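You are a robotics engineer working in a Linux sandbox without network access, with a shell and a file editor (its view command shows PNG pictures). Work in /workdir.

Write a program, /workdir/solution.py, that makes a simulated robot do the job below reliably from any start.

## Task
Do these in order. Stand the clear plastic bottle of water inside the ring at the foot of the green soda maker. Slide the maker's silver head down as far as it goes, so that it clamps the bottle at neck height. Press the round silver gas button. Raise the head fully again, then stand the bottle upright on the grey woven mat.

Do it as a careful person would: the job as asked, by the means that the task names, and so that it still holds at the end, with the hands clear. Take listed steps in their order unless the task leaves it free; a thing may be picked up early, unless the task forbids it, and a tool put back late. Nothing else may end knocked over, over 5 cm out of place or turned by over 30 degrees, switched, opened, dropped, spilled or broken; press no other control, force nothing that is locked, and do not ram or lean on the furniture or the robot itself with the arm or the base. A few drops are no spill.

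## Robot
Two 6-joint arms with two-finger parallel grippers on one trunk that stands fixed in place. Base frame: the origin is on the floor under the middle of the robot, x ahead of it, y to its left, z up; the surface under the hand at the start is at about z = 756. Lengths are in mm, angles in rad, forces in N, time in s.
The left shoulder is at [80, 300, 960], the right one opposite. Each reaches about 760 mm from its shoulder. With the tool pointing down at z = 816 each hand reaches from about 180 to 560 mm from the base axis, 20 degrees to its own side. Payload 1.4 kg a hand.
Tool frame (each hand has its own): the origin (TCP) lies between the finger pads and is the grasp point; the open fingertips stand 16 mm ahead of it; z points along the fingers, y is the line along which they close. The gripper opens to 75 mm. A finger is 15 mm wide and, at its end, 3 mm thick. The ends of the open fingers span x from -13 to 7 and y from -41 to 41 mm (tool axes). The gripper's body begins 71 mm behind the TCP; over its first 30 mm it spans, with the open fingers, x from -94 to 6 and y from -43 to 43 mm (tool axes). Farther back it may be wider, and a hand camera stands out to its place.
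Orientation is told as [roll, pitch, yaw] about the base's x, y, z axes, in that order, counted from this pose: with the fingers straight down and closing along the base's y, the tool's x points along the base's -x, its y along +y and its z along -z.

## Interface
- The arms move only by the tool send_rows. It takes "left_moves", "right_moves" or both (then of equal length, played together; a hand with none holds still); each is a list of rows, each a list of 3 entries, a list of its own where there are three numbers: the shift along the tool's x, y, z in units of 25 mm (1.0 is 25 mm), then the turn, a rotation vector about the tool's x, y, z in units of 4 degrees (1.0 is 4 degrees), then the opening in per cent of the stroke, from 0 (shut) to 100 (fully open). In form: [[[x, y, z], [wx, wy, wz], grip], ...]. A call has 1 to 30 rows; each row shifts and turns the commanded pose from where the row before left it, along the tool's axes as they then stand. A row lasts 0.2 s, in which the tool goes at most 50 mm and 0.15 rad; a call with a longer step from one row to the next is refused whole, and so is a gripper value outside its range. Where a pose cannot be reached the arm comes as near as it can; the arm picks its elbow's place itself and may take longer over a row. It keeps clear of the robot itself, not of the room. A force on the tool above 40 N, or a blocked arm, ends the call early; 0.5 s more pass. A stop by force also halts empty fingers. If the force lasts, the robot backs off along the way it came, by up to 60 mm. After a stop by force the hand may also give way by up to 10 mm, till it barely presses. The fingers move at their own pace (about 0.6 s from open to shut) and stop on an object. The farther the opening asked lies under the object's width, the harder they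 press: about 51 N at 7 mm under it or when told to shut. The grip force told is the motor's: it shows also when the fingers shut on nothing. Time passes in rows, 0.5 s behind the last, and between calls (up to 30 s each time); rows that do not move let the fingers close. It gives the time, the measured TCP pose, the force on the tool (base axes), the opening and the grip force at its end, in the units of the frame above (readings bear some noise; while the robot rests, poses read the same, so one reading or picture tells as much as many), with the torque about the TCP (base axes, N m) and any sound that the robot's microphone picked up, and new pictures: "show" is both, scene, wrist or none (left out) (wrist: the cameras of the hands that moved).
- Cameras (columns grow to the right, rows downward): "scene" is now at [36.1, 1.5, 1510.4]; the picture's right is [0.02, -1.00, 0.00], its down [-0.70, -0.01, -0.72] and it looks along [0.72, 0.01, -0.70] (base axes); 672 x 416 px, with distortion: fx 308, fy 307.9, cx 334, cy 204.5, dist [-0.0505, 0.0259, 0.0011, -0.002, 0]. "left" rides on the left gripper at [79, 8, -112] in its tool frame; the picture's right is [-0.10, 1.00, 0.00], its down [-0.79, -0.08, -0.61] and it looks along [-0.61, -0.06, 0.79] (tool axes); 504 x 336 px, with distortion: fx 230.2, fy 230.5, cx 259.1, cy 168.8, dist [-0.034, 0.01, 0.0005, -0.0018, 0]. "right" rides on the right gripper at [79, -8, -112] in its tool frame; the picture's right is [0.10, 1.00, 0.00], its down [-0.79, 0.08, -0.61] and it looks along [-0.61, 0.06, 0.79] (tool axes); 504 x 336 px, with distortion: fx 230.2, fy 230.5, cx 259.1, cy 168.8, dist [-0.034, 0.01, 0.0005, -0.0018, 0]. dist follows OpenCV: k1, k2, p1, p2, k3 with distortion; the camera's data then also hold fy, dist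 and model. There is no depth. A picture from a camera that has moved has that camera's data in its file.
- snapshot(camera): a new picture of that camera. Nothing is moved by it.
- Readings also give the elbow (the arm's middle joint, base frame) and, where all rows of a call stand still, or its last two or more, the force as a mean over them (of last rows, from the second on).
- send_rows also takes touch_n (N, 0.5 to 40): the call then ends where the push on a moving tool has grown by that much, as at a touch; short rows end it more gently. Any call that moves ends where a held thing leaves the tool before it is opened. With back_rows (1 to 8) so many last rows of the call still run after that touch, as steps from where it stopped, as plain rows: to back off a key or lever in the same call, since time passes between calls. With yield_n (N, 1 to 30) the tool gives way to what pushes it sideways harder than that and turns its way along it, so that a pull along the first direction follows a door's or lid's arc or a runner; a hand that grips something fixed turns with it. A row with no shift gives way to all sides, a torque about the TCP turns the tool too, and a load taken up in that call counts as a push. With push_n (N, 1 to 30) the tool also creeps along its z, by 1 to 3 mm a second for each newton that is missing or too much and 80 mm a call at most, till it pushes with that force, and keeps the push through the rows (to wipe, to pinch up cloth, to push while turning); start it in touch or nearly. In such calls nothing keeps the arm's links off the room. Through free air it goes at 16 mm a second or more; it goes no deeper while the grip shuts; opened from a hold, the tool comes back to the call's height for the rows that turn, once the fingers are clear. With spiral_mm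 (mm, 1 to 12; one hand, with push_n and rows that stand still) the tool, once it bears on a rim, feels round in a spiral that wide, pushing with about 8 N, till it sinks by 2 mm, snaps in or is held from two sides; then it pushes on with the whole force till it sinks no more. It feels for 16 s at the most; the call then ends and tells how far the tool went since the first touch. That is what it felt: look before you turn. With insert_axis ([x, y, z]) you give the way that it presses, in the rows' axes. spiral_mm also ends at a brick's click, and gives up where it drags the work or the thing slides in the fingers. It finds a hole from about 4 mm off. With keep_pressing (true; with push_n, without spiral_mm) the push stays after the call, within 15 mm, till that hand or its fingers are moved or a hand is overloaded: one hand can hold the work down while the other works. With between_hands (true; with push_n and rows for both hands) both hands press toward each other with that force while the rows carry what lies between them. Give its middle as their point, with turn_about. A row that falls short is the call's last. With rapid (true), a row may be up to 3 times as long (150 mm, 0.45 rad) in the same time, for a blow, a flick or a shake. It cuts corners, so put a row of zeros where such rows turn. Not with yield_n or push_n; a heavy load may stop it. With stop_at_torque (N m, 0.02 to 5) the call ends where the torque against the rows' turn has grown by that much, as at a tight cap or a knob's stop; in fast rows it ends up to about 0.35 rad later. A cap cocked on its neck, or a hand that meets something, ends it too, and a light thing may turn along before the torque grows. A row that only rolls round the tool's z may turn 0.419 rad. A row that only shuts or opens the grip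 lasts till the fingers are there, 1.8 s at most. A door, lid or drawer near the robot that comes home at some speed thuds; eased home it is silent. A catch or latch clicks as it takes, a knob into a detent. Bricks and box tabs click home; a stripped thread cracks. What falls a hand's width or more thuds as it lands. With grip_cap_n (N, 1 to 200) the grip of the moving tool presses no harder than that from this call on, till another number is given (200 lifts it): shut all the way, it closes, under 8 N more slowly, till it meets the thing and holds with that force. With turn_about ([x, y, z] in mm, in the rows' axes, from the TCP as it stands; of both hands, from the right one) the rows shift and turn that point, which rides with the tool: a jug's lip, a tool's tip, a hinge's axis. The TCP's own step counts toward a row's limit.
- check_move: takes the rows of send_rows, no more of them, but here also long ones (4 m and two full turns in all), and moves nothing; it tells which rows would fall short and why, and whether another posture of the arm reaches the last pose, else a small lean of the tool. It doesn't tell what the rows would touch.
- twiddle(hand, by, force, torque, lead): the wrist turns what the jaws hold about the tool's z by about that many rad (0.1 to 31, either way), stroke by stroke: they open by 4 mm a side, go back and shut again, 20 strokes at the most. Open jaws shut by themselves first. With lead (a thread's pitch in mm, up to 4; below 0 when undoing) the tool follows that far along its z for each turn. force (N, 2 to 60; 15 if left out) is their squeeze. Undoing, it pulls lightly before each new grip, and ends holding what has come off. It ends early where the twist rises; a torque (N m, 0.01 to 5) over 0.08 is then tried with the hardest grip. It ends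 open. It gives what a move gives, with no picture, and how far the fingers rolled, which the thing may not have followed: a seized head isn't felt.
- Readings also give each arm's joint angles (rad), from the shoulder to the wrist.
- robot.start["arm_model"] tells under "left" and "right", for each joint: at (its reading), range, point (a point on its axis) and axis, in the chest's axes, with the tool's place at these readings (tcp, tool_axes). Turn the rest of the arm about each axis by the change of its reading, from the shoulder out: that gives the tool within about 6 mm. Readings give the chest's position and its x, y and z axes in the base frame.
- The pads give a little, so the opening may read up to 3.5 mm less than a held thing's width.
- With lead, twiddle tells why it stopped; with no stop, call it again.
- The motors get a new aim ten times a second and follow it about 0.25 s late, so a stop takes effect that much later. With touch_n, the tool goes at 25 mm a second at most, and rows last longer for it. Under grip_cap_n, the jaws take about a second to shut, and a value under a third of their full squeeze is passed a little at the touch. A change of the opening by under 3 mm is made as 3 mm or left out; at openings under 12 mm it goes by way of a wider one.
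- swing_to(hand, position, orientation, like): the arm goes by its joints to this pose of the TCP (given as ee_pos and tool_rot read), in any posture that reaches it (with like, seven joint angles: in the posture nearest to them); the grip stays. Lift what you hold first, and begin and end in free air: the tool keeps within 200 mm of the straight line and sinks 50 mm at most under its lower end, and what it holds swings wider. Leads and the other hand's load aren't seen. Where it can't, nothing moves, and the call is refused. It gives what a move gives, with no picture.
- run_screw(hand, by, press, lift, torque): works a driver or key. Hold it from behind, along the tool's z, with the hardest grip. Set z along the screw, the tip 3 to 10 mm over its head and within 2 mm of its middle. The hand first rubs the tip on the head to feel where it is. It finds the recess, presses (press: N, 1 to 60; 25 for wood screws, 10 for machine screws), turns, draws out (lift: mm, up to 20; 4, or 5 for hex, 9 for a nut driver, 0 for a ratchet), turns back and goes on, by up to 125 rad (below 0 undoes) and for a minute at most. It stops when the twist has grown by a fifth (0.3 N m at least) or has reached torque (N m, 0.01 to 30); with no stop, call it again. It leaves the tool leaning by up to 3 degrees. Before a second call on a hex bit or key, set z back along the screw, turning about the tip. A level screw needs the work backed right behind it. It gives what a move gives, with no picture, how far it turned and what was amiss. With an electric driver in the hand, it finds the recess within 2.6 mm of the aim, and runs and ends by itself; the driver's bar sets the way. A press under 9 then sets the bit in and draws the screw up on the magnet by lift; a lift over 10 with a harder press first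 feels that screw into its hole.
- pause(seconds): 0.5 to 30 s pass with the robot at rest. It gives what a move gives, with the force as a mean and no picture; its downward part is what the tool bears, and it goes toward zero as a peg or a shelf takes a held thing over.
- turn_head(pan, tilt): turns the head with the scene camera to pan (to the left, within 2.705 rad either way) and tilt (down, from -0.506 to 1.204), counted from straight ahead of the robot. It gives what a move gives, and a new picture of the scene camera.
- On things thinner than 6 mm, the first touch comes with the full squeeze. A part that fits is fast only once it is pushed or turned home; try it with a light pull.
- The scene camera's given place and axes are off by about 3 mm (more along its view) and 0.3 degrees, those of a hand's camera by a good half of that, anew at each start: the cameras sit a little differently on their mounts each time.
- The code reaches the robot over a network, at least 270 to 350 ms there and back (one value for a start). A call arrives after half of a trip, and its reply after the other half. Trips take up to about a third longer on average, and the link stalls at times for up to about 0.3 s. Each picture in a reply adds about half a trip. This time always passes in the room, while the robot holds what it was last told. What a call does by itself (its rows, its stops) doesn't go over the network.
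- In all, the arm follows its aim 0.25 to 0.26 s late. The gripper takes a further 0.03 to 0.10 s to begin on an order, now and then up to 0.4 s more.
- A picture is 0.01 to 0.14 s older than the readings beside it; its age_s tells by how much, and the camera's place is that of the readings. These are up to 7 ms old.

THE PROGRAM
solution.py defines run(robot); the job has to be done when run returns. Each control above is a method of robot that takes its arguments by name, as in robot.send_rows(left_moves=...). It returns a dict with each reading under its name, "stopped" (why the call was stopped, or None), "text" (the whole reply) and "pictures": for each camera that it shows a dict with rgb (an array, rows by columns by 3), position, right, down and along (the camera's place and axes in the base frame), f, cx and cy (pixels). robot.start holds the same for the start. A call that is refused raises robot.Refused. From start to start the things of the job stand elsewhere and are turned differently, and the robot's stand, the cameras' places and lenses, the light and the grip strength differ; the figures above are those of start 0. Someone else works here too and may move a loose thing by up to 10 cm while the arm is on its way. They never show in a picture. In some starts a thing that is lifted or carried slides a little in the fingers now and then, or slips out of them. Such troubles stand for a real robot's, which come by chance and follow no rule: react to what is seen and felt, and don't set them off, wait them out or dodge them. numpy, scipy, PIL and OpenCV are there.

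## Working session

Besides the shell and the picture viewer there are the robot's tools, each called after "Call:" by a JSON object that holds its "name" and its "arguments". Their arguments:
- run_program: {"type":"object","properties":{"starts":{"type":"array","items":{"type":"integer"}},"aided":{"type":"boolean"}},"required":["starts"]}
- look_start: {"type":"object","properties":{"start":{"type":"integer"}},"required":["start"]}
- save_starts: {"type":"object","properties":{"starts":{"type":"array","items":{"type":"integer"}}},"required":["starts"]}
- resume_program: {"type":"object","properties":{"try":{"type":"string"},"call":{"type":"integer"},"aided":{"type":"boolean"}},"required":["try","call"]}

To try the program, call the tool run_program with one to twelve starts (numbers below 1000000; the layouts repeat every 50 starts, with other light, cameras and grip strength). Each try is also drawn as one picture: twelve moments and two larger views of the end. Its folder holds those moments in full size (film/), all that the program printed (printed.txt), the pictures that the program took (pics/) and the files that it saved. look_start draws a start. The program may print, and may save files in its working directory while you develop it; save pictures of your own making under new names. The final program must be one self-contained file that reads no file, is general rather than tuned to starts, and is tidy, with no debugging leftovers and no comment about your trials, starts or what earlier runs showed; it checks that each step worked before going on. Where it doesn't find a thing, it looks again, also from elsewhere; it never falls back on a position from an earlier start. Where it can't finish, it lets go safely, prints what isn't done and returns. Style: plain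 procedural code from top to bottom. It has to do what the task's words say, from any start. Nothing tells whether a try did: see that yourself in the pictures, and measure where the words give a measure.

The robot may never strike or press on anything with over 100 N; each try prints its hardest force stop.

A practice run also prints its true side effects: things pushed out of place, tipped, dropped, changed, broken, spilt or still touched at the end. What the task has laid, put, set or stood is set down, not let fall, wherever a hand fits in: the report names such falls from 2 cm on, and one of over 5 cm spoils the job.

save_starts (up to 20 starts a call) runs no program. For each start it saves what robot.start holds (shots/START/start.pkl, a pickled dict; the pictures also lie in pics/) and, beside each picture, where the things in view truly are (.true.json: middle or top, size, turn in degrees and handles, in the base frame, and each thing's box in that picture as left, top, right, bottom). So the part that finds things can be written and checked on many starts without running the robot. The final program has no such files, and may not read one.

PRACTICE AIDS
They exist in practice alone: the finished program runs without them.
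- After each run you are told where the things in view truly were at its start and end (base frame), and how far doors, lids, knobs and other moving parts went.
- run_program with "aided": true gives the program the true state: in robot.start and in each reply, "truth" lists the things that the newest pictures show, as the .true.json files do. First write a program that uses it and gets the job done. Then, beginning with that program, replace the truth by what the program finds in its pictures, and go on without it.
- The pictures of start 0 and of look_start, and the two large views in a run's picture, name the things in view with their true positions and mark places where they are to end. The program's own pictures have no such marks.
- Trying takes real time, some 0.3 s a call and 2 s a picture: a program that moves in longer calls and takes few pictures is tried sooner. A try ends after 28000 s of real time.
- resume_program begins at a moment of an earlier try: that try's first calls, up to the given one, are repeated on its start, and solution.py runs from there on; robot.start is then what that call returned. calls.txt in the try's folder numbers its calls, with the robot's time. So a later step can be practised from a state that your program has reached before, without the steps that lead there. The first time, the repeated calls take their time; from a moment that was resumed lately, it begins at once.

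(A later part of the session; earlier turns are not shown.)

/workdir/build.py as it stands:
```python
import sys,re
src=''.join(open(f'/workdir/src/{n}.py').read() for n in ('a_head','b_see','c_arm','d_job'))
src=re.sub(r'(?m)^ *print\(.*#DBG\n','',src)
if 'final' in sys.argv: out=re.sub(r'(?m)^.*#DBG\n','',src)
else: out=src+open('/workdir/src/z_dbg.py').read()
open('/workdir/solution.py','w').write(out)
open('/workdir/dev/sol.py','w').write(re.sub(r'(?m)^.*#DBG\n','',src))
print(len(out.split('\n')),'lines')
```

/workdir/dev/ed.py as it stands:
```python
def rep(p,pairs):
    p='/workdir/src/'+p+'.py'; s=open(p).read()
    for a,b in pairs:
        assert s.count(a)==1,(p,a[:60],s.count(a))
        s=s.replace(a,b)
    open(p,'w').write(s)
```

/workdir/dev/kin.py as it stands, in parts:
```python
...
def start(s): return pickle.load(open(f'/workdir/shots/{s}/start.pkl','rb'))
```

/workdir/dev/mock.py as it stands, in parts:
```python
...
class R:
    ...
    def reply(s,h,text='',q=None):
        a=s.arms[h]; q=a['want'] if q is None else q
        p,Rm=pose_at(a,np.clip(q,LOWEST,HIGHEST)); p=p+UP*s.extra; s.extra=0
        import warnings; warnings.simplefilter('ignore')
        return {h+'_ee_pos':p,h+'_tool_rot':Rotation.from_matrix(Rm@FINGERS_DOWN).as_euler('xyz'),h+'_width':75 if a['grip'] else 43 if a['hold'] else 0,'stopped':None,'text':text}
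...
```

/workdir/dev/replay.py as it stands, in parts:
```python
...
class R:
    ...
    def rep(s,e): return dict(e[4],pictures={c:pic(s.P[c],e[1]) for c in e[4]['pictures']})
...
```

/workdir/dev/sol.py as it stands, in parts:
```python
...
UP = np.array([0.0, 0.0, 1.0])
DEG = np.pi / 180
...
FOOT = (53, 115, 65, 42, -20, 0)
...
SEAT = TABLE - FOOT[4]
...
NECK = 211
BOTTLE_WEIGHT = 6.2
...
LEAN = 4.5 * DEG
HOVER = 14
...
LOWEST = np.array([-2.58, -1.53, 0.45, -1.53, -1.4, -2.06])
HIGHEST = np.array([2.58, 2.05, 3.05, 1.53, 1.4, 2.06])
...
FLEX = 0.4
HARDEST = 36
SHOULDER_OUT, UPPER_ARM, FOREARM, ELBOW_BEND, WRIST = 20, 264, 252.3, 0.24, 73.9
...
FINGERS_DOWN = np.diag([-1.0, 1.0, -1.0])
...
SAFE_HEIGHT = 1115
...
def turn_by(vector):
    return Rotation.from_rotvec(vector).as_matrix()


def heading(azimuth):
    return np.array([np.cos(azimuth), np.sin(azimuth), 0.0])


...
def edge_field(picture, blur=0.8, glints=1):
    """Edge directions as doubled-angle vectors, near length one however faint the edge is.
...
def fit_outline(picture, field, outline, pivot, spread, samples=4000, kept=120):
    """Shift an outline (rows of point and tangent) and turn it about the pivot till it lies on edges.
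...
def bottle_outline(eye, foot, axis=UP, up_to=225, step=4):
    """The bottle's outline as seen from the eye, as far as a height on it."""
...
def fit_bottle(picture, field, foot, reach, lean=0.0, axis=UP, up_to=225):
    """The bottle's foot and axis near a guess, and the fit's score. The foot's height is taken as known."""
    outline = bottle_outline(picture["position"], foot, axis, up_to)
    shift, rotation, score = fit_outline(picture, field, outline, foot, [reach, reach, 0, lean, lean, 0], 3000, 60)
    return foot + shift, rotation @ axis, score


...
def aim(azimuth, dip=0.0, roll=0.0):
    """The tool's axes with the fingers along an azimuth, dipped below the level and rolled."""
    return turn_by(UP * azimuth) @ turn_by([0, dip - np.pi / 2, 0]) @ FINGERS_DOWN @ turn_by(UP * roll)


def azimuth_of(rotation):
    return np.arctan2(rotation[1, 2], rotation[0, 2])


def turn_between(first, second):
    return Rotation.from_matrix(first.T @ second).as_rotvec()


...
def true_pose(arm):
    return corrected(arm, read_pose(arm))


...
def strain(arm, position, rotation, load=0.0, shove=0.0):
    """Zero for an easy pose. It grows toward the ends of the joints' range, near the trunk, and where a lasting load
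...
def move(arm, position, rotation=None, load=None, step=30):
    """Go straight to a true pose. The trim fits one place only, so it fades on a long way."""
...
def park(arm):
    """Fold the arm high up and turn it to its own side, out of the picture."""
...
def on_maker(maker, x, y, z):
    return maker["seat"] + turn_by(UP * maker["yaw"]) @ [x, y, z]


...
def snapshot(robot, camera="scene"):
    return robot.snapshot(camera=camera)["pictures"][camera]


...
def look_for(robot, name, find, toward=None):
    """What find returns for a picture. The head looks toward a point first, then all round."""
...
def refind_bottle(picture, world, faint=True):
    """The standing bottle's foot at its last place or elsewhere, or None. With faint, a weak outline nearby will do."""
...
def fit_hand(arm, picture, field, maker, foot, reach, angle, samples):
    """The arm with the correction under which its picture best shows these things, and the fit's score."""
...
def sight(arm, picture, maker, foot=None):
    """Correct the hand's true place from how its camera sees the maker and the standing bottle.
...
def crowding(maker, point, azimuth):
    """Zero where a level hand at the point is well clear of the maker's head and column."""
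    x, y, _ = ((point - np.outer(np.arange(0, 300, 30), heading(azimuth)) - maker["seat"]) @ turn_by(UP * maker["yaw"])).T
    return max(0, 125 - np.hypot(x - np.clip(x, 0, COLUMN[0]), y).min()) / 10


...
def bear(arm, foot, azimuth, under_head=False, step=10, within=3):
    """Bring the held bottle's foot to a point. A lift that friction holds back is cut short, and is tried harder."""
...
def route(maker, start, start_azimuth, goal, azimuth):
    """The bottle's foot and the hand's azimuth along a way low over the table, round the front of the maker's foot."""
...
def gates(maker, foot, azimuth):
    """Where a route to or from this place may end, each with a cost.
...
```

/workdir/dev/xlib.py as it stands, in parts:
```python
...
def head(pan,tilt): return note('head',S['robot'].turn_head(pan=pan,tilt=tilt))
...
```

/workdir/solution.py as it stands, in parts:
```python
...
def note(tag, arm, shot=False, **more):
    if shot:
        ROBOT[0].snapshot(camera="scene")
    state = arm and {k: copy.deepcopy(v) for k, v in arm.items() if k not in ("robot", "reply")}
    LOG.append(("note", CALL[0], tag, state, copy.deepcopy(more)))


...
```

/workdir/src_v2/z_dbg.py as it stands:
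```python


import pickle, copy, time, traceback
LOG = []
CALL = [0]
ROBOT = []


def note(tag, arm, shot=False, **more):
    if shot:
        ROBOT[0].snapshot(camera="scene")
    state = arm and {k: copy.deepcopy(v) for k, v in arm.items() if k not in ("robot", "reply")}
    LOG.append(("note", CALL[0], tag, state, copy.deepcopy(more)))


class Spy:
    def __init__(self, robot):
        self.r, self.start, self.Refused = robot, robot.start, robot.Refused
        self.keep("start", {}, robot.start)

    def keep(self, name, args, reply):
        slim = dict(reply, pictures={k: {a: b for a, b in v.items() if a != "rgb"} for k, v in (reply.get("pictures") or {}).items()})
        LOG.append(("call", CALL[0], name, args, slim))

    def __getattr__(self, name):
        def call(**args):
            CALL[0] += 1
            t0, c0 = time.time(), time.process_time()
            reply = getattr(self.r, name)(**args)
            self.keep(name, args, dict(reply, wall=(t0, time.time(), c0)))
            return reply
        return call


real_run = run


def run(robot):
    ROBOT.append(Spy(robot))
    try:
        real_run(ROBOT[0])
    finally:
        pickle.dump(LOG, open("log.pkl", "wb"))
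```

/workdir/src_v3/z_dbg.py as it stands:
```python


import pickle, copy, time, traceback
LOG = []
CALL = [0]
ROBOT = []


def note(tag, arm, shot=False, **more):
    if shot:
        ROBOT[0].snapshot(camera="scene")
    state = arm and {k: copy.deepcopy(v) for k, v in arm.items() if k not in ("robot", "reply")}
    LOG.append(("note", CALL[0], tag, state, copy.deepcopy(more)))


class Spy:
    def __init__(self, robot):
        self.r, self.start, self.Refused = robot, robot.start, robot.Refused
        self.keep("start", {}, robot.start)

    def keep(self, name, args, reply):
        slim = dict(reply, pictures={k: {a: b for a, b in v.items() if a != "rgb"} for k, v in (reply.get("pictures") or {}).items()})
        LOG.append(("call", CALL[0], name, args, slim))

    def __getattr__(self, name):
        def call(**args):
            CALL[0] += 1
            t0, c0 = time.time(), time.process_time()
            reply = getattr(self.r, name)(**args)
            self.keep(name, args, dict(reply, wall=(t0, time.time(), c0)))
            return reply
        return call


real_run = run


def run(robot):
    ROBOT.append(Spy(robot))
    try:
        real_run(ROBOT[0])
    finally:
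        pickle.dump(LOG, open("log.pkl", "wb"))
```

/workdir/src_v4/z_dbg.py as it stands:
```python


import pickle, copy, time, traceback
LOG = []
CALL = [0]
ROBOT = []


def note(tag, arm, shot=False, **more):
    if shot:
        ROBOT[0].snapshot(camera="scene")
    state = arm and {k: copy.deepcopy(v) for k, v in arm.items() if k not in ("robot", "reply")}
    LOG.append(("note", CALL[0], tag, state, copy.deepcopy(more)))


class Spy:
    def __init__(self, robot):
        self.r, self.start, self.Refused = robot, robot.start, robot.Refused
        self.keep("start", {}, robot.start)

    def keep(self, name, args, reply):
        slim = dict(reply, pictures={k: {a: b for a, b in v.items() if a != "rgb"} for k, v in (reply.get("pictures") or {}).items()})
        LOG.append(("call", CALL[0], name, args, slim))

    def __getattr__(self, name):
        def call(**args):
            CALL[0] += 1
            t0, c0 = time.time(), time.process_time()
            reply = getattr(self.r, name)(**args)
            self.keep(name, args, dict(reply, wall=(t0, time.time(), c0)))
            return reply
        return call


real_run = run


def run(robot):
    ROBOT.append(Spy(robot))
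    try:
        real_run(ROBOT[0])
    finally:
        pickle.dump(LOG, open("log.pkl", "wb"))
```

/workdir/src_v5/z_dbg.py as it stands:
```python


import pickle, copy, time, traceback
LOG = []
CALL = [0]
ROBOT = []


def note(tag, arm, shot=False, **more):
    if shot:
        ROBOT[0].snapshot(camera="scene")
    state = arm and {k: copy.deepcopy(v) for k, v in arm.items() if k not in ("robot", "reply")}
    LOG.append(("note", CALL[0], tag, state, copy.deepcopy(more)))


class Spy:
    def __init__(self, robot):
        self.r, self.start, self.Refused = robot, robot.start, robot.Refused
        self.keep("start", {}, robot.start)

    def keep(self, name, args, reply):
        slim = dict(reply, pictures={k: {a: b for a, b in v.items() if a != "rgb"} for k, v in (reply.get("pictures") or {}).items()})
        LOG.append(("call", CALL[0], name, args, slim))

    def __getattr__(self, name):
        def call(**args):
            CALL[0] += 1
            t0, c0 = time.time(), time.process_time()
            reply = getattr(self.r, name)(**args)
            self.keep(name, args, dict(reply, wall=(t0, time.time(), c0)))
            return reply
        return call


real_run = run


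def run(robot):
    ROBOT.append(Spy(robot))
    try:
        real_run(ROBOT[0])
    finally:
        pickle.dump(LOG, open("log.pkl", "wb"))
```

```bash
cd /workdir; cp -r src src_v6; cd dev; cat > /tmp/e1.py <<'EOF'
from ed import rep
rep('a_head',[
('''import contextlib
import itertools
''','''import contextlib
import functools
import itertools
'''),
('''HARDEST = 36
SHOULDER_OUT''','''HARDEST = 36

# The arm's links, its parking posture, and the room that the hand keeps from the trunk and above the maker's head.
SHOULDER_OUT'''),
('''# The arm's six driven joints: their range, kept short of singular poses, their stiffness in N mm per rad,
# and how far friction leaves them behind. Under a load the hand sags by FLEX mm per N more than the motors read.
''','''# The arm's six driven joints: their range, kept short of singular poses, their stiffness in N mm per rad,
# and how far friction leaves them behind. Under a load the hand sags by FLEX mm per N more than the motors read.
# No push is harder than HARDEST.
'''),
])
rep('b_see',[
('''        field = field + sum(s * s for s in slopes) / (cv2.dilate(energy, np.ones((3, 3))) + 3 * np.median(energy) + 1e-6)
''','''        contrast = cv2.dilate(energy, np.ones((3, 3))) + 3 * np.median(energy) + 1e-6
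        field = field + sum(s * s for s in slopes) / contrast
'''),
('''    move = tries[score.argmax()] * spread
    return move[:3], turn_by(move[3:]), score.max()''','''    found = tries[score.argmax()] * spread
    return found[:3], turn_by(found[3:]), score.max()'''),
('''    count, labels, stats, _ = cv2.connectedComponentsWithStats(cv2.morphologyEx(mask.astype(np.uint8), cv2.MORPH_OPEN, np.ones((3, 3))))
''','''    mask = cv2.morphologyEx(mask.astype(np.uint8), cv2.MORPH_OPEN, np.ones((3, 3)))
    count, labels, stats, _ = cv2.connectedComponentsWithStats(mask)
'''),
])
rep('c_arm',[
('''def pose_at(arm, joints):
''','''def pose_at(arm, joints):
    """The tool's position and axes, as the motors read them, at these joint angles."""
'''),
('''def joints_for(arm, position, rotation):
''','''def joints_for(arm, position, rotation):
    """The joint angles at which the motors read this pose, or come nearest to it, with the elbow up."""
'''),
('''    swing = np.arctan2(wrist[1], wrist[0])
    out = heading(swing)
''','''    bearing = np.arctan2(wrist[1], wrist[0])
    out = heading(bearing)
'''),
('''    bend = np.arccos(np.clip((ahead ** 2 + above ** 2 - UPPER_ARM ** 2 - FOREARM ** 2) / (2 * UPPER_ARM * FOREARM), -1, 1))
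    bend = np.clip(bend, LOWEST[2] - ELBOW_BEND, HIGHEST[2] - ELBOW_BEND)
''','''    cosine = (ahead ** 2 + above ** 2 - UPPER_ARM ** 2 - FOREARM ** 2) / (2 * UPPER_ARM * FOREARM)
    bend = np.clip(np.arccos(np.clip(cosine, -1, 1)), LOWEST[2] - ELBOW_BEND, HIGHEST[2] - ELBOW_BEND)
'''),
('''np.array([swing, lean, bend''','''np.array([bearing, lean, bend'''),
('''    reply, hand = arm["reply"], arm["hand"]
    return np.array(reply[hand + "_ee_pos"]), Rotation.from_euler("xyz", reply[hand + "_tool_rot"]).as_matrix() @ FINGERS_DOWN
''','''    position, angles = (arm["reply"][arm["hand"] + name] for name in ("_ee_pos", "_tool_rot"))
    return np.array(position), Rotation.from_euler("xyz", angles).as_matrix() @ FINGERS_DOWN
'''),
('''def new_arm(robot, hand, side):
''','''def new_arm(robot, hand, side):
    """An arm's state. shift and turn correct its readings, and hold tells how the bottle sits in its fingers."""
'''),
('''def start_from(arm, joints):
''','''def start_from(arm, joints):
    """want is where the joints are to be, and sent is what they were told: that, plus load, trim and drag."""
'''),
('''    poses = [(start + (position - start) * s, start_rotation @ turn_by(turn * s)) for s in np.linspace(0, 1, count + 1)[1:]]
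''','''    shares = np.linspace(0, 1, count + 1)[1:]
    poses = [(start + (position - start) * share, start_rotation @ turn_by(turn * share)) for share in shares]
'''),
('''        if np.linalg.norm(position - goal) < within and np.linalg.norm(turn_between(rotation, goal_rotation)) < within * 0.7 * DEG:
''','''        askew = np.linalg.norm(turn_between(rotation, goal_rotation))
        if np.linalg.norm(position - goal) < within and askew < within * 0.7 * DEG:
'''),
('''def push(arm, direction, travel, force, helpers=()):''','''def push(arm, direction, stroke, force, helpers=()):'''),
('''came to an end within the travel: a click''','''came to an end within the stroke: a click'''),
('''        if gone > travel + 15:''','''        if gone > stroke + 15:'''),
('''    return np.r_[position[:2], max(position[2], SAFE_HEIGHT)], turn_by(excess * heading(azimuth_of(rotation) - np.pi / 2)) @ rotation
''','''    raised = turn_by(excess * heading(azimuth_of(rotation) - np.pi / 2)) @ rotation
    return np.r_[position[:2], max(position[2], SAFE_HEIGHT)], raised
'''),
])
rep('d_job',[
('''def from_foot(maker, point):
    """The level way from the core of the maker's foot to a point."""
    x, y, _ = (point - maker["seat"]) @ turn_by(UP * maker["yaw"])
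    middle, length, width, radius = FOOT[:4]
    core = on_maker(maker, np.clip(x, middle - length + radius, middle + length - radius), np.clip(y, radius - width, width - radius), 0)
    return (point - core) * [1, 1, 0]
''','''def in_makers_frame(maker, points):
    return (points - maker["seat"]) @ turn_by(UP * maker["yaw"])


def from_foot(maker, point):
    """The level way from the core of the maker's foot to a point."""
    x, y, _ = in_makers_frame(maker, point)
    middle, length, width, radius = FOOT[:4]
    x, y = np.clip([x, y], [middle - length + radius, radius - width], [middle + length - radius, width - radius])
    return (point - on_maker(maker, x, y, 0)) * [1, 1, 0]
'''),
('''    world["bottle"] = look_for(robot, "the bottle", lambda picture: refind_bottle(picture, world), world["maker"]["seat"])
''','''    seat = world["maker"]["seat"]
    world["bottle"] = look_for(robot, "the bottle", lambda picture: refind_bottle(picture, world), seat)
'''),
('''    shift, rotation, score = fit_outline(view, field, np.vstack(outlines), true_pose(arm)[0], [reach] * 3 + [angle] * 3, samples)
''','''    spread = [reach] * 3 + [angle] * 3
    shift, rotation, score = fit_outline(view, field, np.vstack(outlines), true_pose(arm)[0], spread, samples)
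'''),
('''    trial = arm
    for blur, *search in [(2.0, 18, 0.07, 60000)] * (not arm["sighted"]) + [(1.0, 7, 0.03, 15000), (0.8, 2.5, 0.01, 3000)]:
        trial, score = fit_hand(trial, picture, edge_field(picture, blur, 9), maker, foot, *search)
''','''    guess, searches = arm, [(2.0, 18, 0.07, 60000), (1.0, 7, 0.03, 15000), (0.8, 2.5, 0.01, 3000)]
    for blur, *search in searches[1:] if arm["sighted"] else searches:
        guess, score = fit_hand(guess, picture, edge_field(picture, blur, 9), maker, foot, *search)
'''),
('''        trial, bottle_score = fit_hand(trial, picture''','''        guess, bottle_score = fit_hand(guess, picture'''),
('''    if np.linalg.norm(trial["shift"]) > 45 or np.linalg.norm(turn_between(np.eye(3), trial["turn"])) > 12 * DEG:''',
 '''    if np.linalg.norm(guess["shift"]) > 45 or np.linalg.norm(turn_between(np.eye(3), guess["turn"])) > 12 * DEG:'''),
('''note("sight", trial,''','''note("sight", guess,'''),
('''arm.update(shift=trial["shift"], turn=trial["turn"])''','''arm.update(shift=guess["shift"], turn=guess["turn"])'''),
('''        before = arm["shift"]
        if sight(arm, snapshot(arm["robot"], arm["hand"]), maker, foot) and np.linalg.norm(arm["shift"] - before) < within:
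''','''        before, picture = arm["shift"], snapshot(arm["robot"], arm["hand"])
        if sight(arm, picture, maker, foot) and np.linalg.norm(arm["shift"] - before) < within:
'''),
('''    x, y, _ = ((point - np.outer(np.arange(0, 300, 30), heading(azimuth)) - maker["seat"]) @ turn_by(UP * maker["yaw"])).T
''','''    x, y, _ = in_makers_frame(maker, point - np.outer(np.arange(0, 300, 30), heading(azimuth))).T
'''),
('''def hiding(maker, point, azimuth):''','''def hiding(point, azimuth):'''),
('''def best_approach(arm, maker, point, dip, back, load=0.0, shove=0.0, roll=0.0, slant=45, leeway=25, lower=0, avoid=None):
    """The cost, azimuth and dip of the easiest way to a point from a stand-off behind it.
    The hand best comes in slantwise from its own side of the maker. avoid gives a further cost."""
''','''def best_approach(arm, maker, point, dip, back, load=0.0, shove=0.0, roll=0.0,
                  slant=45, leeway=25, lower=0, avoid=None):
    """The cost, azimuth and dip of the easiest way to a point from a stand-off back behind it.
    The hand comes from its own side of the maker, within leeway degrees of a slant to the maker's axis.
    Its fingers may dip more than asked, or up to lower degrees less. avoid gives a further cost."""
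'''),
('''            reach = min(strain(arm, stand_off, rotation), strain(arm, stand_off, dipped) + 1) + strain(arm, point, rotation, load, shove)
            cost = abs(off) / 25 + abs(extra) / 5 + reach + (avoid(maker, point, azimuth) if avoid else 0)
''','''            reach = min(strain(arm, stand_off, rotation), strain(arm, stand_off, dipped) + 1)
            reach += strain(arm, point, rotation, load, shove)
            cost = abs(off) / 25 + abs(extra) / 5 + reach + (avoid(point, azimuth) if avoid else 0)
'''),
('''    needs = dict(back=110, leeway=35) if foot[2] == SEAT else dict(back=70, leeway=45, avoid=crowding)
    return best_approach(arm, maker, foot + UP * NECK, -4 * DEG, load=BOTTLE_WEIGHT, **needs)
''','''    in_maker, on_cloth = dict(back=110, leeway=35), dict(back=70, leeway=45, avoid=functools.partial(crowding, maker))
    needs = in_maker if foot[2] == SEAT else on_cloth
    return best_approach(arm, maker, foot + UP * NECK, -4 * DEG, load=BOTTLE_WEIGHT, **needs)
'''),
('''    return best_approach(arm, maker, maker["seat"] + UP * (NECK + HOVER), dip / 2 - LEAN, 0, BOTTLE_WEIGHT, leeway=35, avoid=hiding)[:2]
''','''    neck = maker["seat"] + UP * (NECK + HOVER)
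    return best_approach(arm, maker, neck, dip / 2 - LEAN, 0, BOTTLE_WEIGHT, leeway=35, avoid=hiding)[:2]
'''),
('''    stand_off = neck - (110 if in_maker else 70) * heading(azimuth)
''','''    stand_off, close_up = (neck - back * heading(azimuth) for back in (110 if in_maker else 70, 22))
'''),
('''None if in_maker else foot), (neck - 22 * heading(azimuth), 8, foot)):''','''None if in_maker else foot), (close_up, 8, foot)):'''),
('''    outline = bottle_outline(view["position"], foot, axis, step=3)
    shift, rotation, score = fit_outline(view, edge_field(picture, 0.8, 9), outline, foot + NECK * axis, [2, 2, 5, 0.03, 0.03, 0])
    note("hold", arm, slid=shift, turned=turn_between(np.eye(3), rotation) / DEG, score=score, shot=True)  #DBG
''','''    field, outline = edge_field(picture, 0.8, 9), bottle_outline(view["position"], foot, axis, step=3)
    shift, _, score = fit_outline(view, field, outline, foot + NECK * axis, [2, 2, 5, 0.03, 0.03, 0])
    note("hold", arm, slid=shift, turned=turn_between(np.eye(3), _) / DEG, score=score, shot=True)  #DBG
'''),
('''    ends = ((maker["seat"] - [start, goal]) @ turn_by(UP * maker["yaw"])) @ [1, 1j, 0]
''','''    ends = -in_makers_frame(maker, [start, goal]) @ [1, 1j, 0]
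'''),
('''    count = int(max(np.hypot(*(last - first)[:2] * [1, abs(ends).mean()]) / 14, abs(azimuth - start_azimuth) / 0.06)) + 2
''','''    length = np.hypot(*(last - first)[:2] * [1, abs(ends).mean()])
    count = int(max(length / 14, abs(azimuth - start_azimuth) / 0.06)) + 2
'''),
('''    for (leaving, first), (entering, last) in itertools.product(gates(maker, start, start_azimuth), gates(maker, goal, azimuth)):
        if leaving + entering < best[0]:
            way = route(maker, first, start_azimuth, last, azimuth)
            cost = leaving + entering + max(strain(arm, point + UP * NECK, aim(a, 6 * DEG), BOTTLE_WEIGHT) for point, a in way) / 2
            best = min(best, (cost, first, last), key=lambda option: option[0])
''','''    pairs = itertools.product(gates(maker, start, start_azimuth), gates(maker, goal, azimuth))
    for (leaving, first), (entering, last) in pairs:
        if leaving + entering < best[0]:
            way = route(maker, first, start_azimuth, last, azimuth)
            worst = max(strain(arm, foot + UP * NECK, aim(facing, 6 * DEG), BOTTLE_WEIGHT) for foot, facing in way)
            best = min(best, (leaving + entering + worst / 2, first, last), key=lambda option: option[0])
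'''),
('''    seen, seen_axis, bottle_score = fit_bottle(''','''    seen, _, bottle_score = fit_bottle('''),
('''axis=seen_axis, held''','''axis=_, held'''),
('''    for _ in range(4):
        bear(arm, world["maker"]["seat"] + offset + UP * HOVER, azimuth, np.linalg.norm(offset) < 70, within=min(within, 3))
''','''    under_head = np.linalg.norm(offset) < 70
    for _ in range(4):
        bear(arm, world["maker"]["seat"] + offset + UP * HOVER, azimuth, under_head, within=min(within, 3))
'''),
('''    for x, slant in ((49, 55), (-41, 35)):
        tip = on_maker(maker, x, -41 * arm["side"], 3)
        cost, azimuth, dip = best_approach(arm, maker, tip, 35 * DEG, 70, shove=-18, roll=np.pi / 2, slant=slant, leeway=15, lower=10)
''','''    for x, slant in ((49, 55), (-41, 35)):
        tip = on_maker(maker, x, -41 * arm["side"], 3)
        cost, azimuth, dip = best_approach(arm, maker, tip, 35 * DEG, 70, shove=-18, roll=np.pi / 2,
                                           slant=slant, leeway=15, lower=10)
'''),
('''    rotation = aim(azimuth, dip, arm["side"] * np.pi / 2)
    position = tip - 16 * rotation[:, 2]
    lookout = np.r_[(position - 125 * heading(azimuth))[:2], SEAT + NECK], aim(azimuth, 18 * DEG, arm["side"] * np.pi / 2)
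''','''    rotation, looking = (aim(azimuth, angle, arm["side"] * np.pi / 2) for angle in (dip, 18 * DEG))
    position = tip - 16 * rotation[:, 2]
    lookout = np.r_[(position - 125 * heading(azimuth))[:2], SEAT + NECK], looking
'''),
('''                cost = off_middle + crowding(maker, neck, azimuth) + strain(arm, neck, aim(azimuth, -4 * DEG), BOTTLE_WEIGHT)
''','''                cost = off_middle + crowding(maker, neck, azimuth)
                cost += strain(arm, neck, aim(azimuth, -4 * DEG), BOTTLE_WEIGHT)
'''),
('''def bottle_into_ring(robot, arms, world):
''','''def bottle_into_ring(robot, arms, world):
    """Carry the bottle by its neck to a gate, lift it over the ring, and stand it in the middle."""
'''),
('''def lower_head(robot, arms, world):
''','''def lower_head(robot, arms, world):
    """Push the head's top down with shut fingertips, as far as it goes."""
'''),
('''def press_button(robot, arms, world):
''','''def press_button(robot, arms, world):
    """Press the button with shut fingertips, and listen for its click."""
'''),
('''def bottle_onto_mat(robot, arms, world):
''','''def bottle_onto_mat(robot, arms, world):
    """Carry the bottle by its neck out of the ring and low over the table, and stand it on the mat."""
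'''),
])
EOF
PYTHONPATH=. python /tmp/e1.py; cd ..; python build.py final; awk 'length>120{print FILENAME":"NR": "length": "$0}' solution.py
# regression: without the parking change
python - <<'EOF'
s=open('/workdir/dev/sol.py').read()
a='''on the mat."""
    for arm in arms:
        park(arm)
'''
assert s.count(a)==1
open('/workdir/dev/sol.py','w').write(s.replace(a,'on the mat."""\n'))
EOF
cd dev; (python replay.py 028 126 417 145 > /tmp/r1.txt 2>&1 &  python replay.py 028 317 152 127 > /tmp/r2.txt 2>&1; wait); cat /tmp/r1.txt /tmp/r2.txt
```

```text
1204 lines
Done: the water is fizzed and the bottle stands on the mat.
126 end 141 141 worst 0 cpu 34
Trouble, trying to stand the bottle on the mat: the bottle has left the fingers
Done: the water is fizzed and the bottle stands on the mat.
417 end 180 180 worst 0 cpu 49
Done: the water is fizzed and the bottle stands on the mat.
145 end 158 158 worst 0 cpu 35
Done: the water is fizzed and the bottle stands on the mat.
317 end 152 152 worst 0 cpu 43
Done: the water is fizzed and the bottle stands on the mat.
152 end 143 143 worst 0 cpu 34
Done: the water is fizzed and the bottle stands on the mat.
127 end 147 147 worst 0 cpu 34
```

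```bash
cd /workdir; python build.py; cat >> solution.py <<'EOF'


_track, _refind, _state = track_bottle, refind_bottle, dict(n=0, skip=0)


def track_bottle(robot, world):
    foot = _track(robot, world)
    _state["n"] += 1
    if _state["n"] == 1:
        rng = np.random.default_rng(int(abs(robot.start["right_ee_pos"][0]) * 10 + abs(foot[1])))
        late = rng.random() < 0.5
        for _ in range(200):
            off = rng.uniform(25, 100) * heading(rng.uniform(0, 2 * np.pi))
            fake = foot + off
            if np.linalg.norm(from_foot(world["maker"], fake)) > 100 and fake[0] > 365 and (not late or off[0] < 0 or abs(off[1]) > 2 * abs(off[0]) and off[1] < 0):
                break
        print("belief off by", off.round(), "late", late)
        world["bottle"] = foot = fake
        _state["skip"] = 2 if late else 0
    return foot


def refind_bottle(picture, world, faint=True):
    if _state["skip"] and not faint:
        _state["skip"] -= 1
        return None
    return _refind(picture, world, faint)
EOF
```

```text
1267 lines
```

Call:
{"name": "run_program", "arguments": {"starts": [3,9,11,29,36,51,54,57]}}

```text
start 3: the program ran to its end; ended at 336 s after 174 calls; force stops 0; side effects: none; picture: runs/029_start3/film.png
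truly, at the start (base frame, mm): soda bottle middle [501.0, -236.0, 869.0], turned -40.0 degrees; soda maker bottle seat top [562.0, -20.0, 777.0], turned -90.0 degrees; soda maker head middle [575.0, -20.0, 1084.0], slid to 0.8 (shut 0.0, open 58.0); soda maker gas button middle [680.0, -20.0, 1151.0], slid to -0.0 (shut 0.0, open 3.0); woven table mat middle [555.0, 310.0, 758.0], its own corners [[715.0, 552.0, 758.0], [384.0, 538.0, 760.0], [401.0, 77.0, 758.0], [732.0, 91.0, 759.0]], 100% lying open; soda maker middle [615.0, -20.0, 952.0], turned -90.0 degrees
truly, at the end (base frame, mm): soda bottle middle [537.0, 316.0, 870.0], turned 30.0 degrees; soda maker bottle seat top [562.0, -20.0, 777.0], turned -90.0 degrees; soda maker head middle [575.0, -20.0, 1084.0], slid to 0.1 (shut 0.0, open 58.0); soda maker gas button middle [680.0, -20.0, 1151.0], slid to -0.0 (shut 0.0, open 3.0); woven table mat middle [555.0, 310.0, 758.0], its own corners [[715.0, 552.0, 758.0], [384.0, 538.0, 760.0], [401.0, 77.0, 758.0], [732.0, 91.0, 759.0]], 100% lying open
truly, parts that move: soda maker head slides from 0 (shut) to 58 (open) mm: 0.8 at the start, -0 to 58 on the way, 0.1 at the end; soda maker gas button slides from 0 (shut) to 3 (open) mm: -0 at the start, -0 to 3 on the way, -0 at the end
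belief off by [ 41. -39.   0.] late False
Trouble, trying to stand the bottle in the ring: the bottle has been moved
Done: the water is fizzed and the bottle stands on the mat.

start 9: the program ran to its end; ended at 334 s after 176 calls; force stops 0; side effects: none; picture: runs/029_start9/film.png
truly, at the start (base frame, mm): soda bottle middle [450.0, -309.0, 869.0], turned 179.0 degrees; soda maker bottle seat top [562.0, -70.0, 777.0], turned -90.0 degrees; soda maker head middle [575.0, -70.0, 1084.0], slid to 0.8 (shut 0.0, open 58.0); soda maker gas button middle [680.0, -70.0, 1151.0], slid to -0.0 (shut 0.0, open 3.0); woven table mat middle [555.0, 260.0, 758.0], its own corners [[715.0, 502.0, 758.0], [384.0, 488.0, 760.0], [401.0, 27.0, 758.0], [732.0, 41.0, 759.0]], 100% lying open
truly, at the end (base frame, mm): soda bottle middle [545.0, 277.0, 870.0], turned -104.0 degrees; soda maker bottle seat top [562.0, -70.0, 777.0], turned -90.0 degrees; soda maker head middle [575.0, -70.0, 1084.0], slid to 0.2 (shut 0.0, open 58.0); soda maker gas button middle [680.0, -70.0, 1151.0], slid to -0.0 (shut 0.0, open 3.0); woven table mat middle [555.0, 260.0, 758.0], its own corners [[715.0, 502.0, 758.0], [384.0, 488.0, 760.0], [401.0, 27.0, 758.0], [732.0, 41.0, 759.0]], 100% lying open
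truly, parts that move: soda maker head slides from 0 (shut) to 58 (open) mm: 0.8 at the start, 0 to 58 on the way, 0.2 at the end; soda maker gas button slides from 0 (shut) to 3 (open) mm: -0 at the start, -0 to 3 on the way, -0 at the end
belief off by [-26. -61.   0.] late True
Trouble, trying to stand the bottle in the ring: the hand's camera can't confirm where the hand is
Done: the water is fizzed and the bottle stands on the mat.

start 11: the program ran to its end; ended at 377 s after 203 calls; force stops 0; side effects: none; picture: runs/029_start11/film.png
truly, at the start (base frame, mm): soda bottle middle [528.0, -300.0, 869.0], turned 173.0 degrees; soda maker bottle seat top [562.0, -120.0, 777.0], turned -90.0 degrees; soda maker head middle [575.0, -120.0, 1084.0], slid to 0.8 (shut 0.0, open 58.0); soda maker gas button middle [680.0, -120.0, 1151.0], slid to -0.0 (shut 0.0, open 3.0); woven table mat middle [555.0, 210.0, 758.0], its own corners [[715.0, 452.0, 758.0], [384.0, 438.0, 760.0], [401.0, -23.0, 758.0], [732.0, -9.0, 759.0]], 100% lying open
truly, at the end (base frame, mm): soda bottle middle [574.0, 196.0, 870.0], turned -135.0 degrees; soda maker bottle seat top [562.0, -118.0, 777.0], turned -91.0 degrees; soda maker head middle [575.0, -118.0, 1084.0], slid to 0.2 (shut 0.0, open 58.0); soda maker gas button middle [680.0, -119.0, 1151.0], slid to -0.0 (shut 0.0, open 3.0); woven table mat middle [555.0, 210.0, 758.0], its own corners [[715.0, 452.0, 758.0], [384.0, 438.0, 760.0], [401.0, -23.0, 758.0], [732.0, -9.0, 759.0]], 100% lying open
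truly, parts that move: soda maker head slides from 0 (shut) to 58 (open) mm: 0.8 at the start, 0 to 58 on the way, 0.2 at the end; soda maker gas button slides from 0 (shut) to 3 (open) mm: -0 at the start, -0 to 3 on the way, -0 at the end
belief off by [  5. -77.   0.] late True
Trouble, trying to stand the bottle in the ring: the hand's camera can't confirm where the hand is
Done: the water is fizzed and the bottle stands on the mat.

start 29: the program ran to its end; ended at 136 s after 73 calls; force stops 0; side effects: none; picture: runs/029_start29/film.png
truly, at the start (base frame, mm): soda bottle middle [431.0, -144.0, 869.0], turned -60.0 degrees; soda maker bottle seat top [562.0, -120.0, 777.0], turned -90.0 degrees; soda maker head middle [575.0, -120.0, 1084.0], slid to 0.8 (shut 0.0, open 58.0); soda maker gas button middle [680.0, -120.0, 1151.0], slid to -0.0 (shut 0.0, open 3.0); woven table mat middle [555.0, 210.0, 758.0], its own corners [[715.0, 452.0, 758.0], [384.0, 438.0, 760.0], [401.0, -23.0, 758.0], [732.0, -9.0, 759.0]], 100% lying open; soda maker middle [615.0, -120.0, 952.0], turned -90.0 degrees
truly, at the end (base frame, mm): soda bottle middle [431.0, -144.0, 869.0], turned -60.0 degrees; soda maker bottle seat top [562.0, -120.0, 777.0], turned -90.0 degrees; soda maker head middle [575.0, -120.0, 1084.0], slid to 0.8 (shut 0.0, open 58.0); soda maker gas button middle [680.0, -120.0, 1151.0], slid to -0.0 (shut 0.0, open 3.0); woven table mat middle [555.0, 210.0, 758.0], its own corners [[715.0, 452.0, 758.0], [384.0, 438.0, 760.0], [401.0, -23.0, 758.0], [732.0, -9.0, 759.0]], 100% lying open
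truly, parts that move: soda maker head slides from 0 (shut) to 58 (open) mm: 0.8 at the start, 0.8 to 0.8 on the way, 0.8 at the end; soda maker gas button slides from 0 (shut) to 3 (open) mm: -0 at the start, -0 to -0 on the way, -0 at the end
belief off by [-56.  67.   0.] late True
Trouble, trying to stand the bottle in the ring: the hand's camera can't confirm where the hand is
Trouble, trying to stand the bottle in the ring: the hand's camera can't confirm where the hand is
Trouble, trying to stand the bottle in the ring: the hand's camera can't confirm where the hand is
Trouble, trying to stand the bottle in the ring: the hand's camera can't confirm where the hand is
Trouble, trying to stand the bottle in the ring: the hand's camera can't confirm where the hand is
Not done: stand the bottle in the ring; slide the head down; press the gas button; raise the head; stand the bottle on the mat

start 36: the program ran to its end; ended at 318 s after 167 calls; force stops 0; side effects: none; picture: runs/029_start36/film.png
truly, at the start (base frame, mm): soda bottle middle [425.0, -369.0, 869.0], turned 96.0 degrees; soda maker bottle seat top [512.0, -120.0, 777.0], turned -90.0 degrees; soda maker head middle [525.0, -120.0, 1084.0], slid to 0.8 (shut 0.0, open 58.0); soda maker gas button middle [630.0, -120.0, 1151.0], slid to -0.0 (shut 0.0, open 3.0); woven table mat middle [505.0, 210.0, 758.0], its own corners [[665.0, 452.0, 758.0], [334.0, 438.0, 760.0], [351.0, -23.0, 758.0], [682.0, -9.0, 759.0]], 100% lying open; soda maker middle [565.0, -120.0, 952.0], turned -90.0 degrees
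truly, at the end (base frame, mm): soda bottle middle [501.0, 217.0, 870.0], turned 166.0 degrees; soda maker bottle seat top [512.0, -120.0, 777.0], turned -90.0 degrees; soda maker head middle [525.0, -120.0, 1084.0], slid to 0.2 (shut 0.0, open 58.0); soda maker gas button middle [630.0, -120.0, 1151.0], slid to -0.0 (shut 0.0, open 3.0); woven table mat middle [505.0, 210.0, 758.0], its own corners [[665.0, 452.0, 758.0], [334.0, 438.0, 760.0], [351.0, -23.0, 758.0], [682.0, -9.0, 759.0]], 100% lying open
truly, parts that move: soda maker head slides from 0 (shut) to 58 (open) mm: 0.8 at the start, 0 to 58 on the way, 0.2 at the end; soda maker gas button slides from 0 (shut) to 3 (open) mm: -0 at the start, -0 to 3 on the way, -0 at the end
belief off by [75. 48.  0.] late False
Trouble, trying to stand the bottle in the ring: the bottle has been moved
Done: the water is fizzed and the bottle stands on the mat.

start 51: the program ran to its end; ended at 332 s after 180 calls; force stops 0; side effects: none; picture: runs/029_start51/film.png
truly, at the start (base frame, mm): soda bottle middle [464.0, -247.0, 869.0], turned -9.0 degrees; soda maker bottle seat top [512.0, -120.0, 777.0], turned -90.0 degrees; soda maker head middle [525.0, -120.0, 1084.0], slid to 0.8 (shut 0.0, open 58.0); soda maker gas button middle [630.0, -120.0, 1151.0], slid to -0.0 (shut 0.0, open 3.0); woven table mat middle [505.0, 210.0, 758.0], its own corners [[665.0, 452.0, 758.0], [334.0, 438.0, 760.0], [351.0, -23.0, 758.0], [682.0, -9.0, 759.0]], 100% lying open; soda maker middle [565.0, -120.0, 952.0], turned -90.0 degrees
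truly, at the end (base frame, mm): soda bottle middle [484.0, 203.0, 870.0], turned 33.0 degrees; soda maker bottle seat top [512.0, -120.0, 777.0], turned -90.0 degrees; soda maker head middle [525.0, -120.0, 1084.0], slid to 0.2 (shut 0.0, open 58.0); soda maker gas button middle [630.0, -120.0, 1151.0], slid to -0.0 (shut 0.0, open 3.0); woven table mat middle [505.0, 210.0, 758.0], its own corners [[665.0, 452.0, 758.0], [334.0, 438.0, 760.0], [351.0, -23.0, 758.0], [682.0, -9.0, 759.0]], 100% lying open
truly, parts that move: soda maker head slides from 0 (shut) to 58 (open) mm: 0.8 at the start, 0 to 58 on the way, 0.2 at the end; soda maker gas button slides from 0 (shut) to 3 (open) mm: -0 at the start, -0 to 3 on the way, -0 at the end
belief off by [-74.  19.   0.] late True
Trouble, trying to stand the bottle in the ring: the hand's camera can't confirm where the hand is
Done: the water is fizzed and the bottle stands on the mat.

start 54: the program ran to its end; ended at 333 s after 177 calls; force stops 0; side effects: none; picture: runs/029_start54/film.png
truly, at the start (base frame, mm): soda bottle middle [451.0, -257.0, 869.0], turned -144.0 degrees; soda maker bottle seat top [512.0, -120.0, 777.0], turned -90.0 degrees; soda maker head middle [525.0, -120.0, 1084.0], slid to 0.8 (shut 0.0, open 58.0); soda maker gas button middle [630.0, -120.0, 1151.0], slid to -0.0 (shut 0.0, open 3.0); woven table mat middle [505.0, 210.0, 758.0], its own corners [[665.0, 452.0, 758.0], [334.0, 438.0, 760.0], [351.0, -23.0, 758.0], [682.0, -9.0, 759.0]], 100% lying open; soda maker middle [565.0, -120.0, 952.0], turned -90.0 degrees
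truly, at the end (base frame, mm): soda bottle middle [526.0, 165.0, 870.0], turned -93.0 degrees; soda maker bottle seat top [512.0, -120.0, 777.0], turned -90.0 degrees; soda maker head middle [525.0, -120.0, 1084.0], slid to 0.4 (shut 0.0, open 58.0); soda maker gas button middle [630.0, -120.0, 1151.0], slid to -0.0 (shut 0.0, open 3.0); woven table mat middle [505.0, 210.0, 758.0], its own corners [[665.0, 452.0, 758.0], [334.0, 438.0, 760.0], [351.0, -23.0, 758.0], [682.0, -9.0, 759.0]], 100% lying open
truly, parts that move: soda maker head slides from 0 (shut) to 58 (open) mm: 0.8 at the start, 0.1 to 58 on the way, 0.4 at the end; soda maker gas button slides from 0 (shut) to 3 (open) mm: -0 at the start, -0 to 3 on the way, -0 at the end
belief off by [-17. -41.   0.] late True
Trouble, trying to stand the bottle in the ring: the hand's camera can't confirm where the hand is
Done: the water is fizzed and the bottle stands on the mat.

start 57: the program ran to its end; ended at 310 s after 170 calls; force stops 0; side effects: none; picture: runs/029_start57/film.png
truly, at the start (base frame, mm): soda bottle middle [475.0, -296.0, 869.0], turned 93.0 degrees; soda maker bottle seat top [512.0, -70.0, 777.0], turned -90.0 degrees; soda maker head middle [525.0, -70.0, 1084.0], slid to 0.8 (shut 0.0, open 58.0); soda maker gas button middle [630.0, -70.0, 1151.0], slid to -0.0 (shut 0.0, open 3.0); woven table mat middle [505.0, 260.0, 758.0], its own corners [[665.0, 502.0, 758.0], [334.0, 488.0, 760.0], [351.0, 27.0, 758.0], [682.0, 41.0, 759.0]], 100% lying open; soda maker middle [565.0, -70.0, 952.0], turned -90.0 degrees
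truly, at the end (base frame, mm): soda bottle middle [488.0, 259.0, 870.0], turned 154.0 degrees; soda maker bottle seat top [512.0, -70.0, 777.0], turned -90.0 degrees; soda maker head middle [525.0, -70.0, 1084.0], slid to 0.2 (shut 0.0, open 58.0); soda maker gas button middle [630.0, -70.0, 1151.0], slid to -0.0 (shut 0.0, open 3.0); woven table mat middle [505.0, 260.0, 758.0], its own corners [[665.0, 502.0, 758.0], [334.0, 488.0, 760.0], [351.0, 27.0, 758.0], [682.0, 41.0, 759.0]], 100% lying open
truly, parts that move: soda maker head slides from 0 (shut) to 58 (open) mm: 0.8 at the start, 0 to 58 on the way, 0.2 at the end; soda maker gas button slides from 0 (shut) to 3 (open) mm: -0 at the start, -0 to 3 on the way, -0 at the end
belief off by [-90.  41.   0.] late False
Trouble, trying to stand the bottle in the ring: the bottle has been moved
Done: the water is fizzed and the bottle stands on the mat.
```

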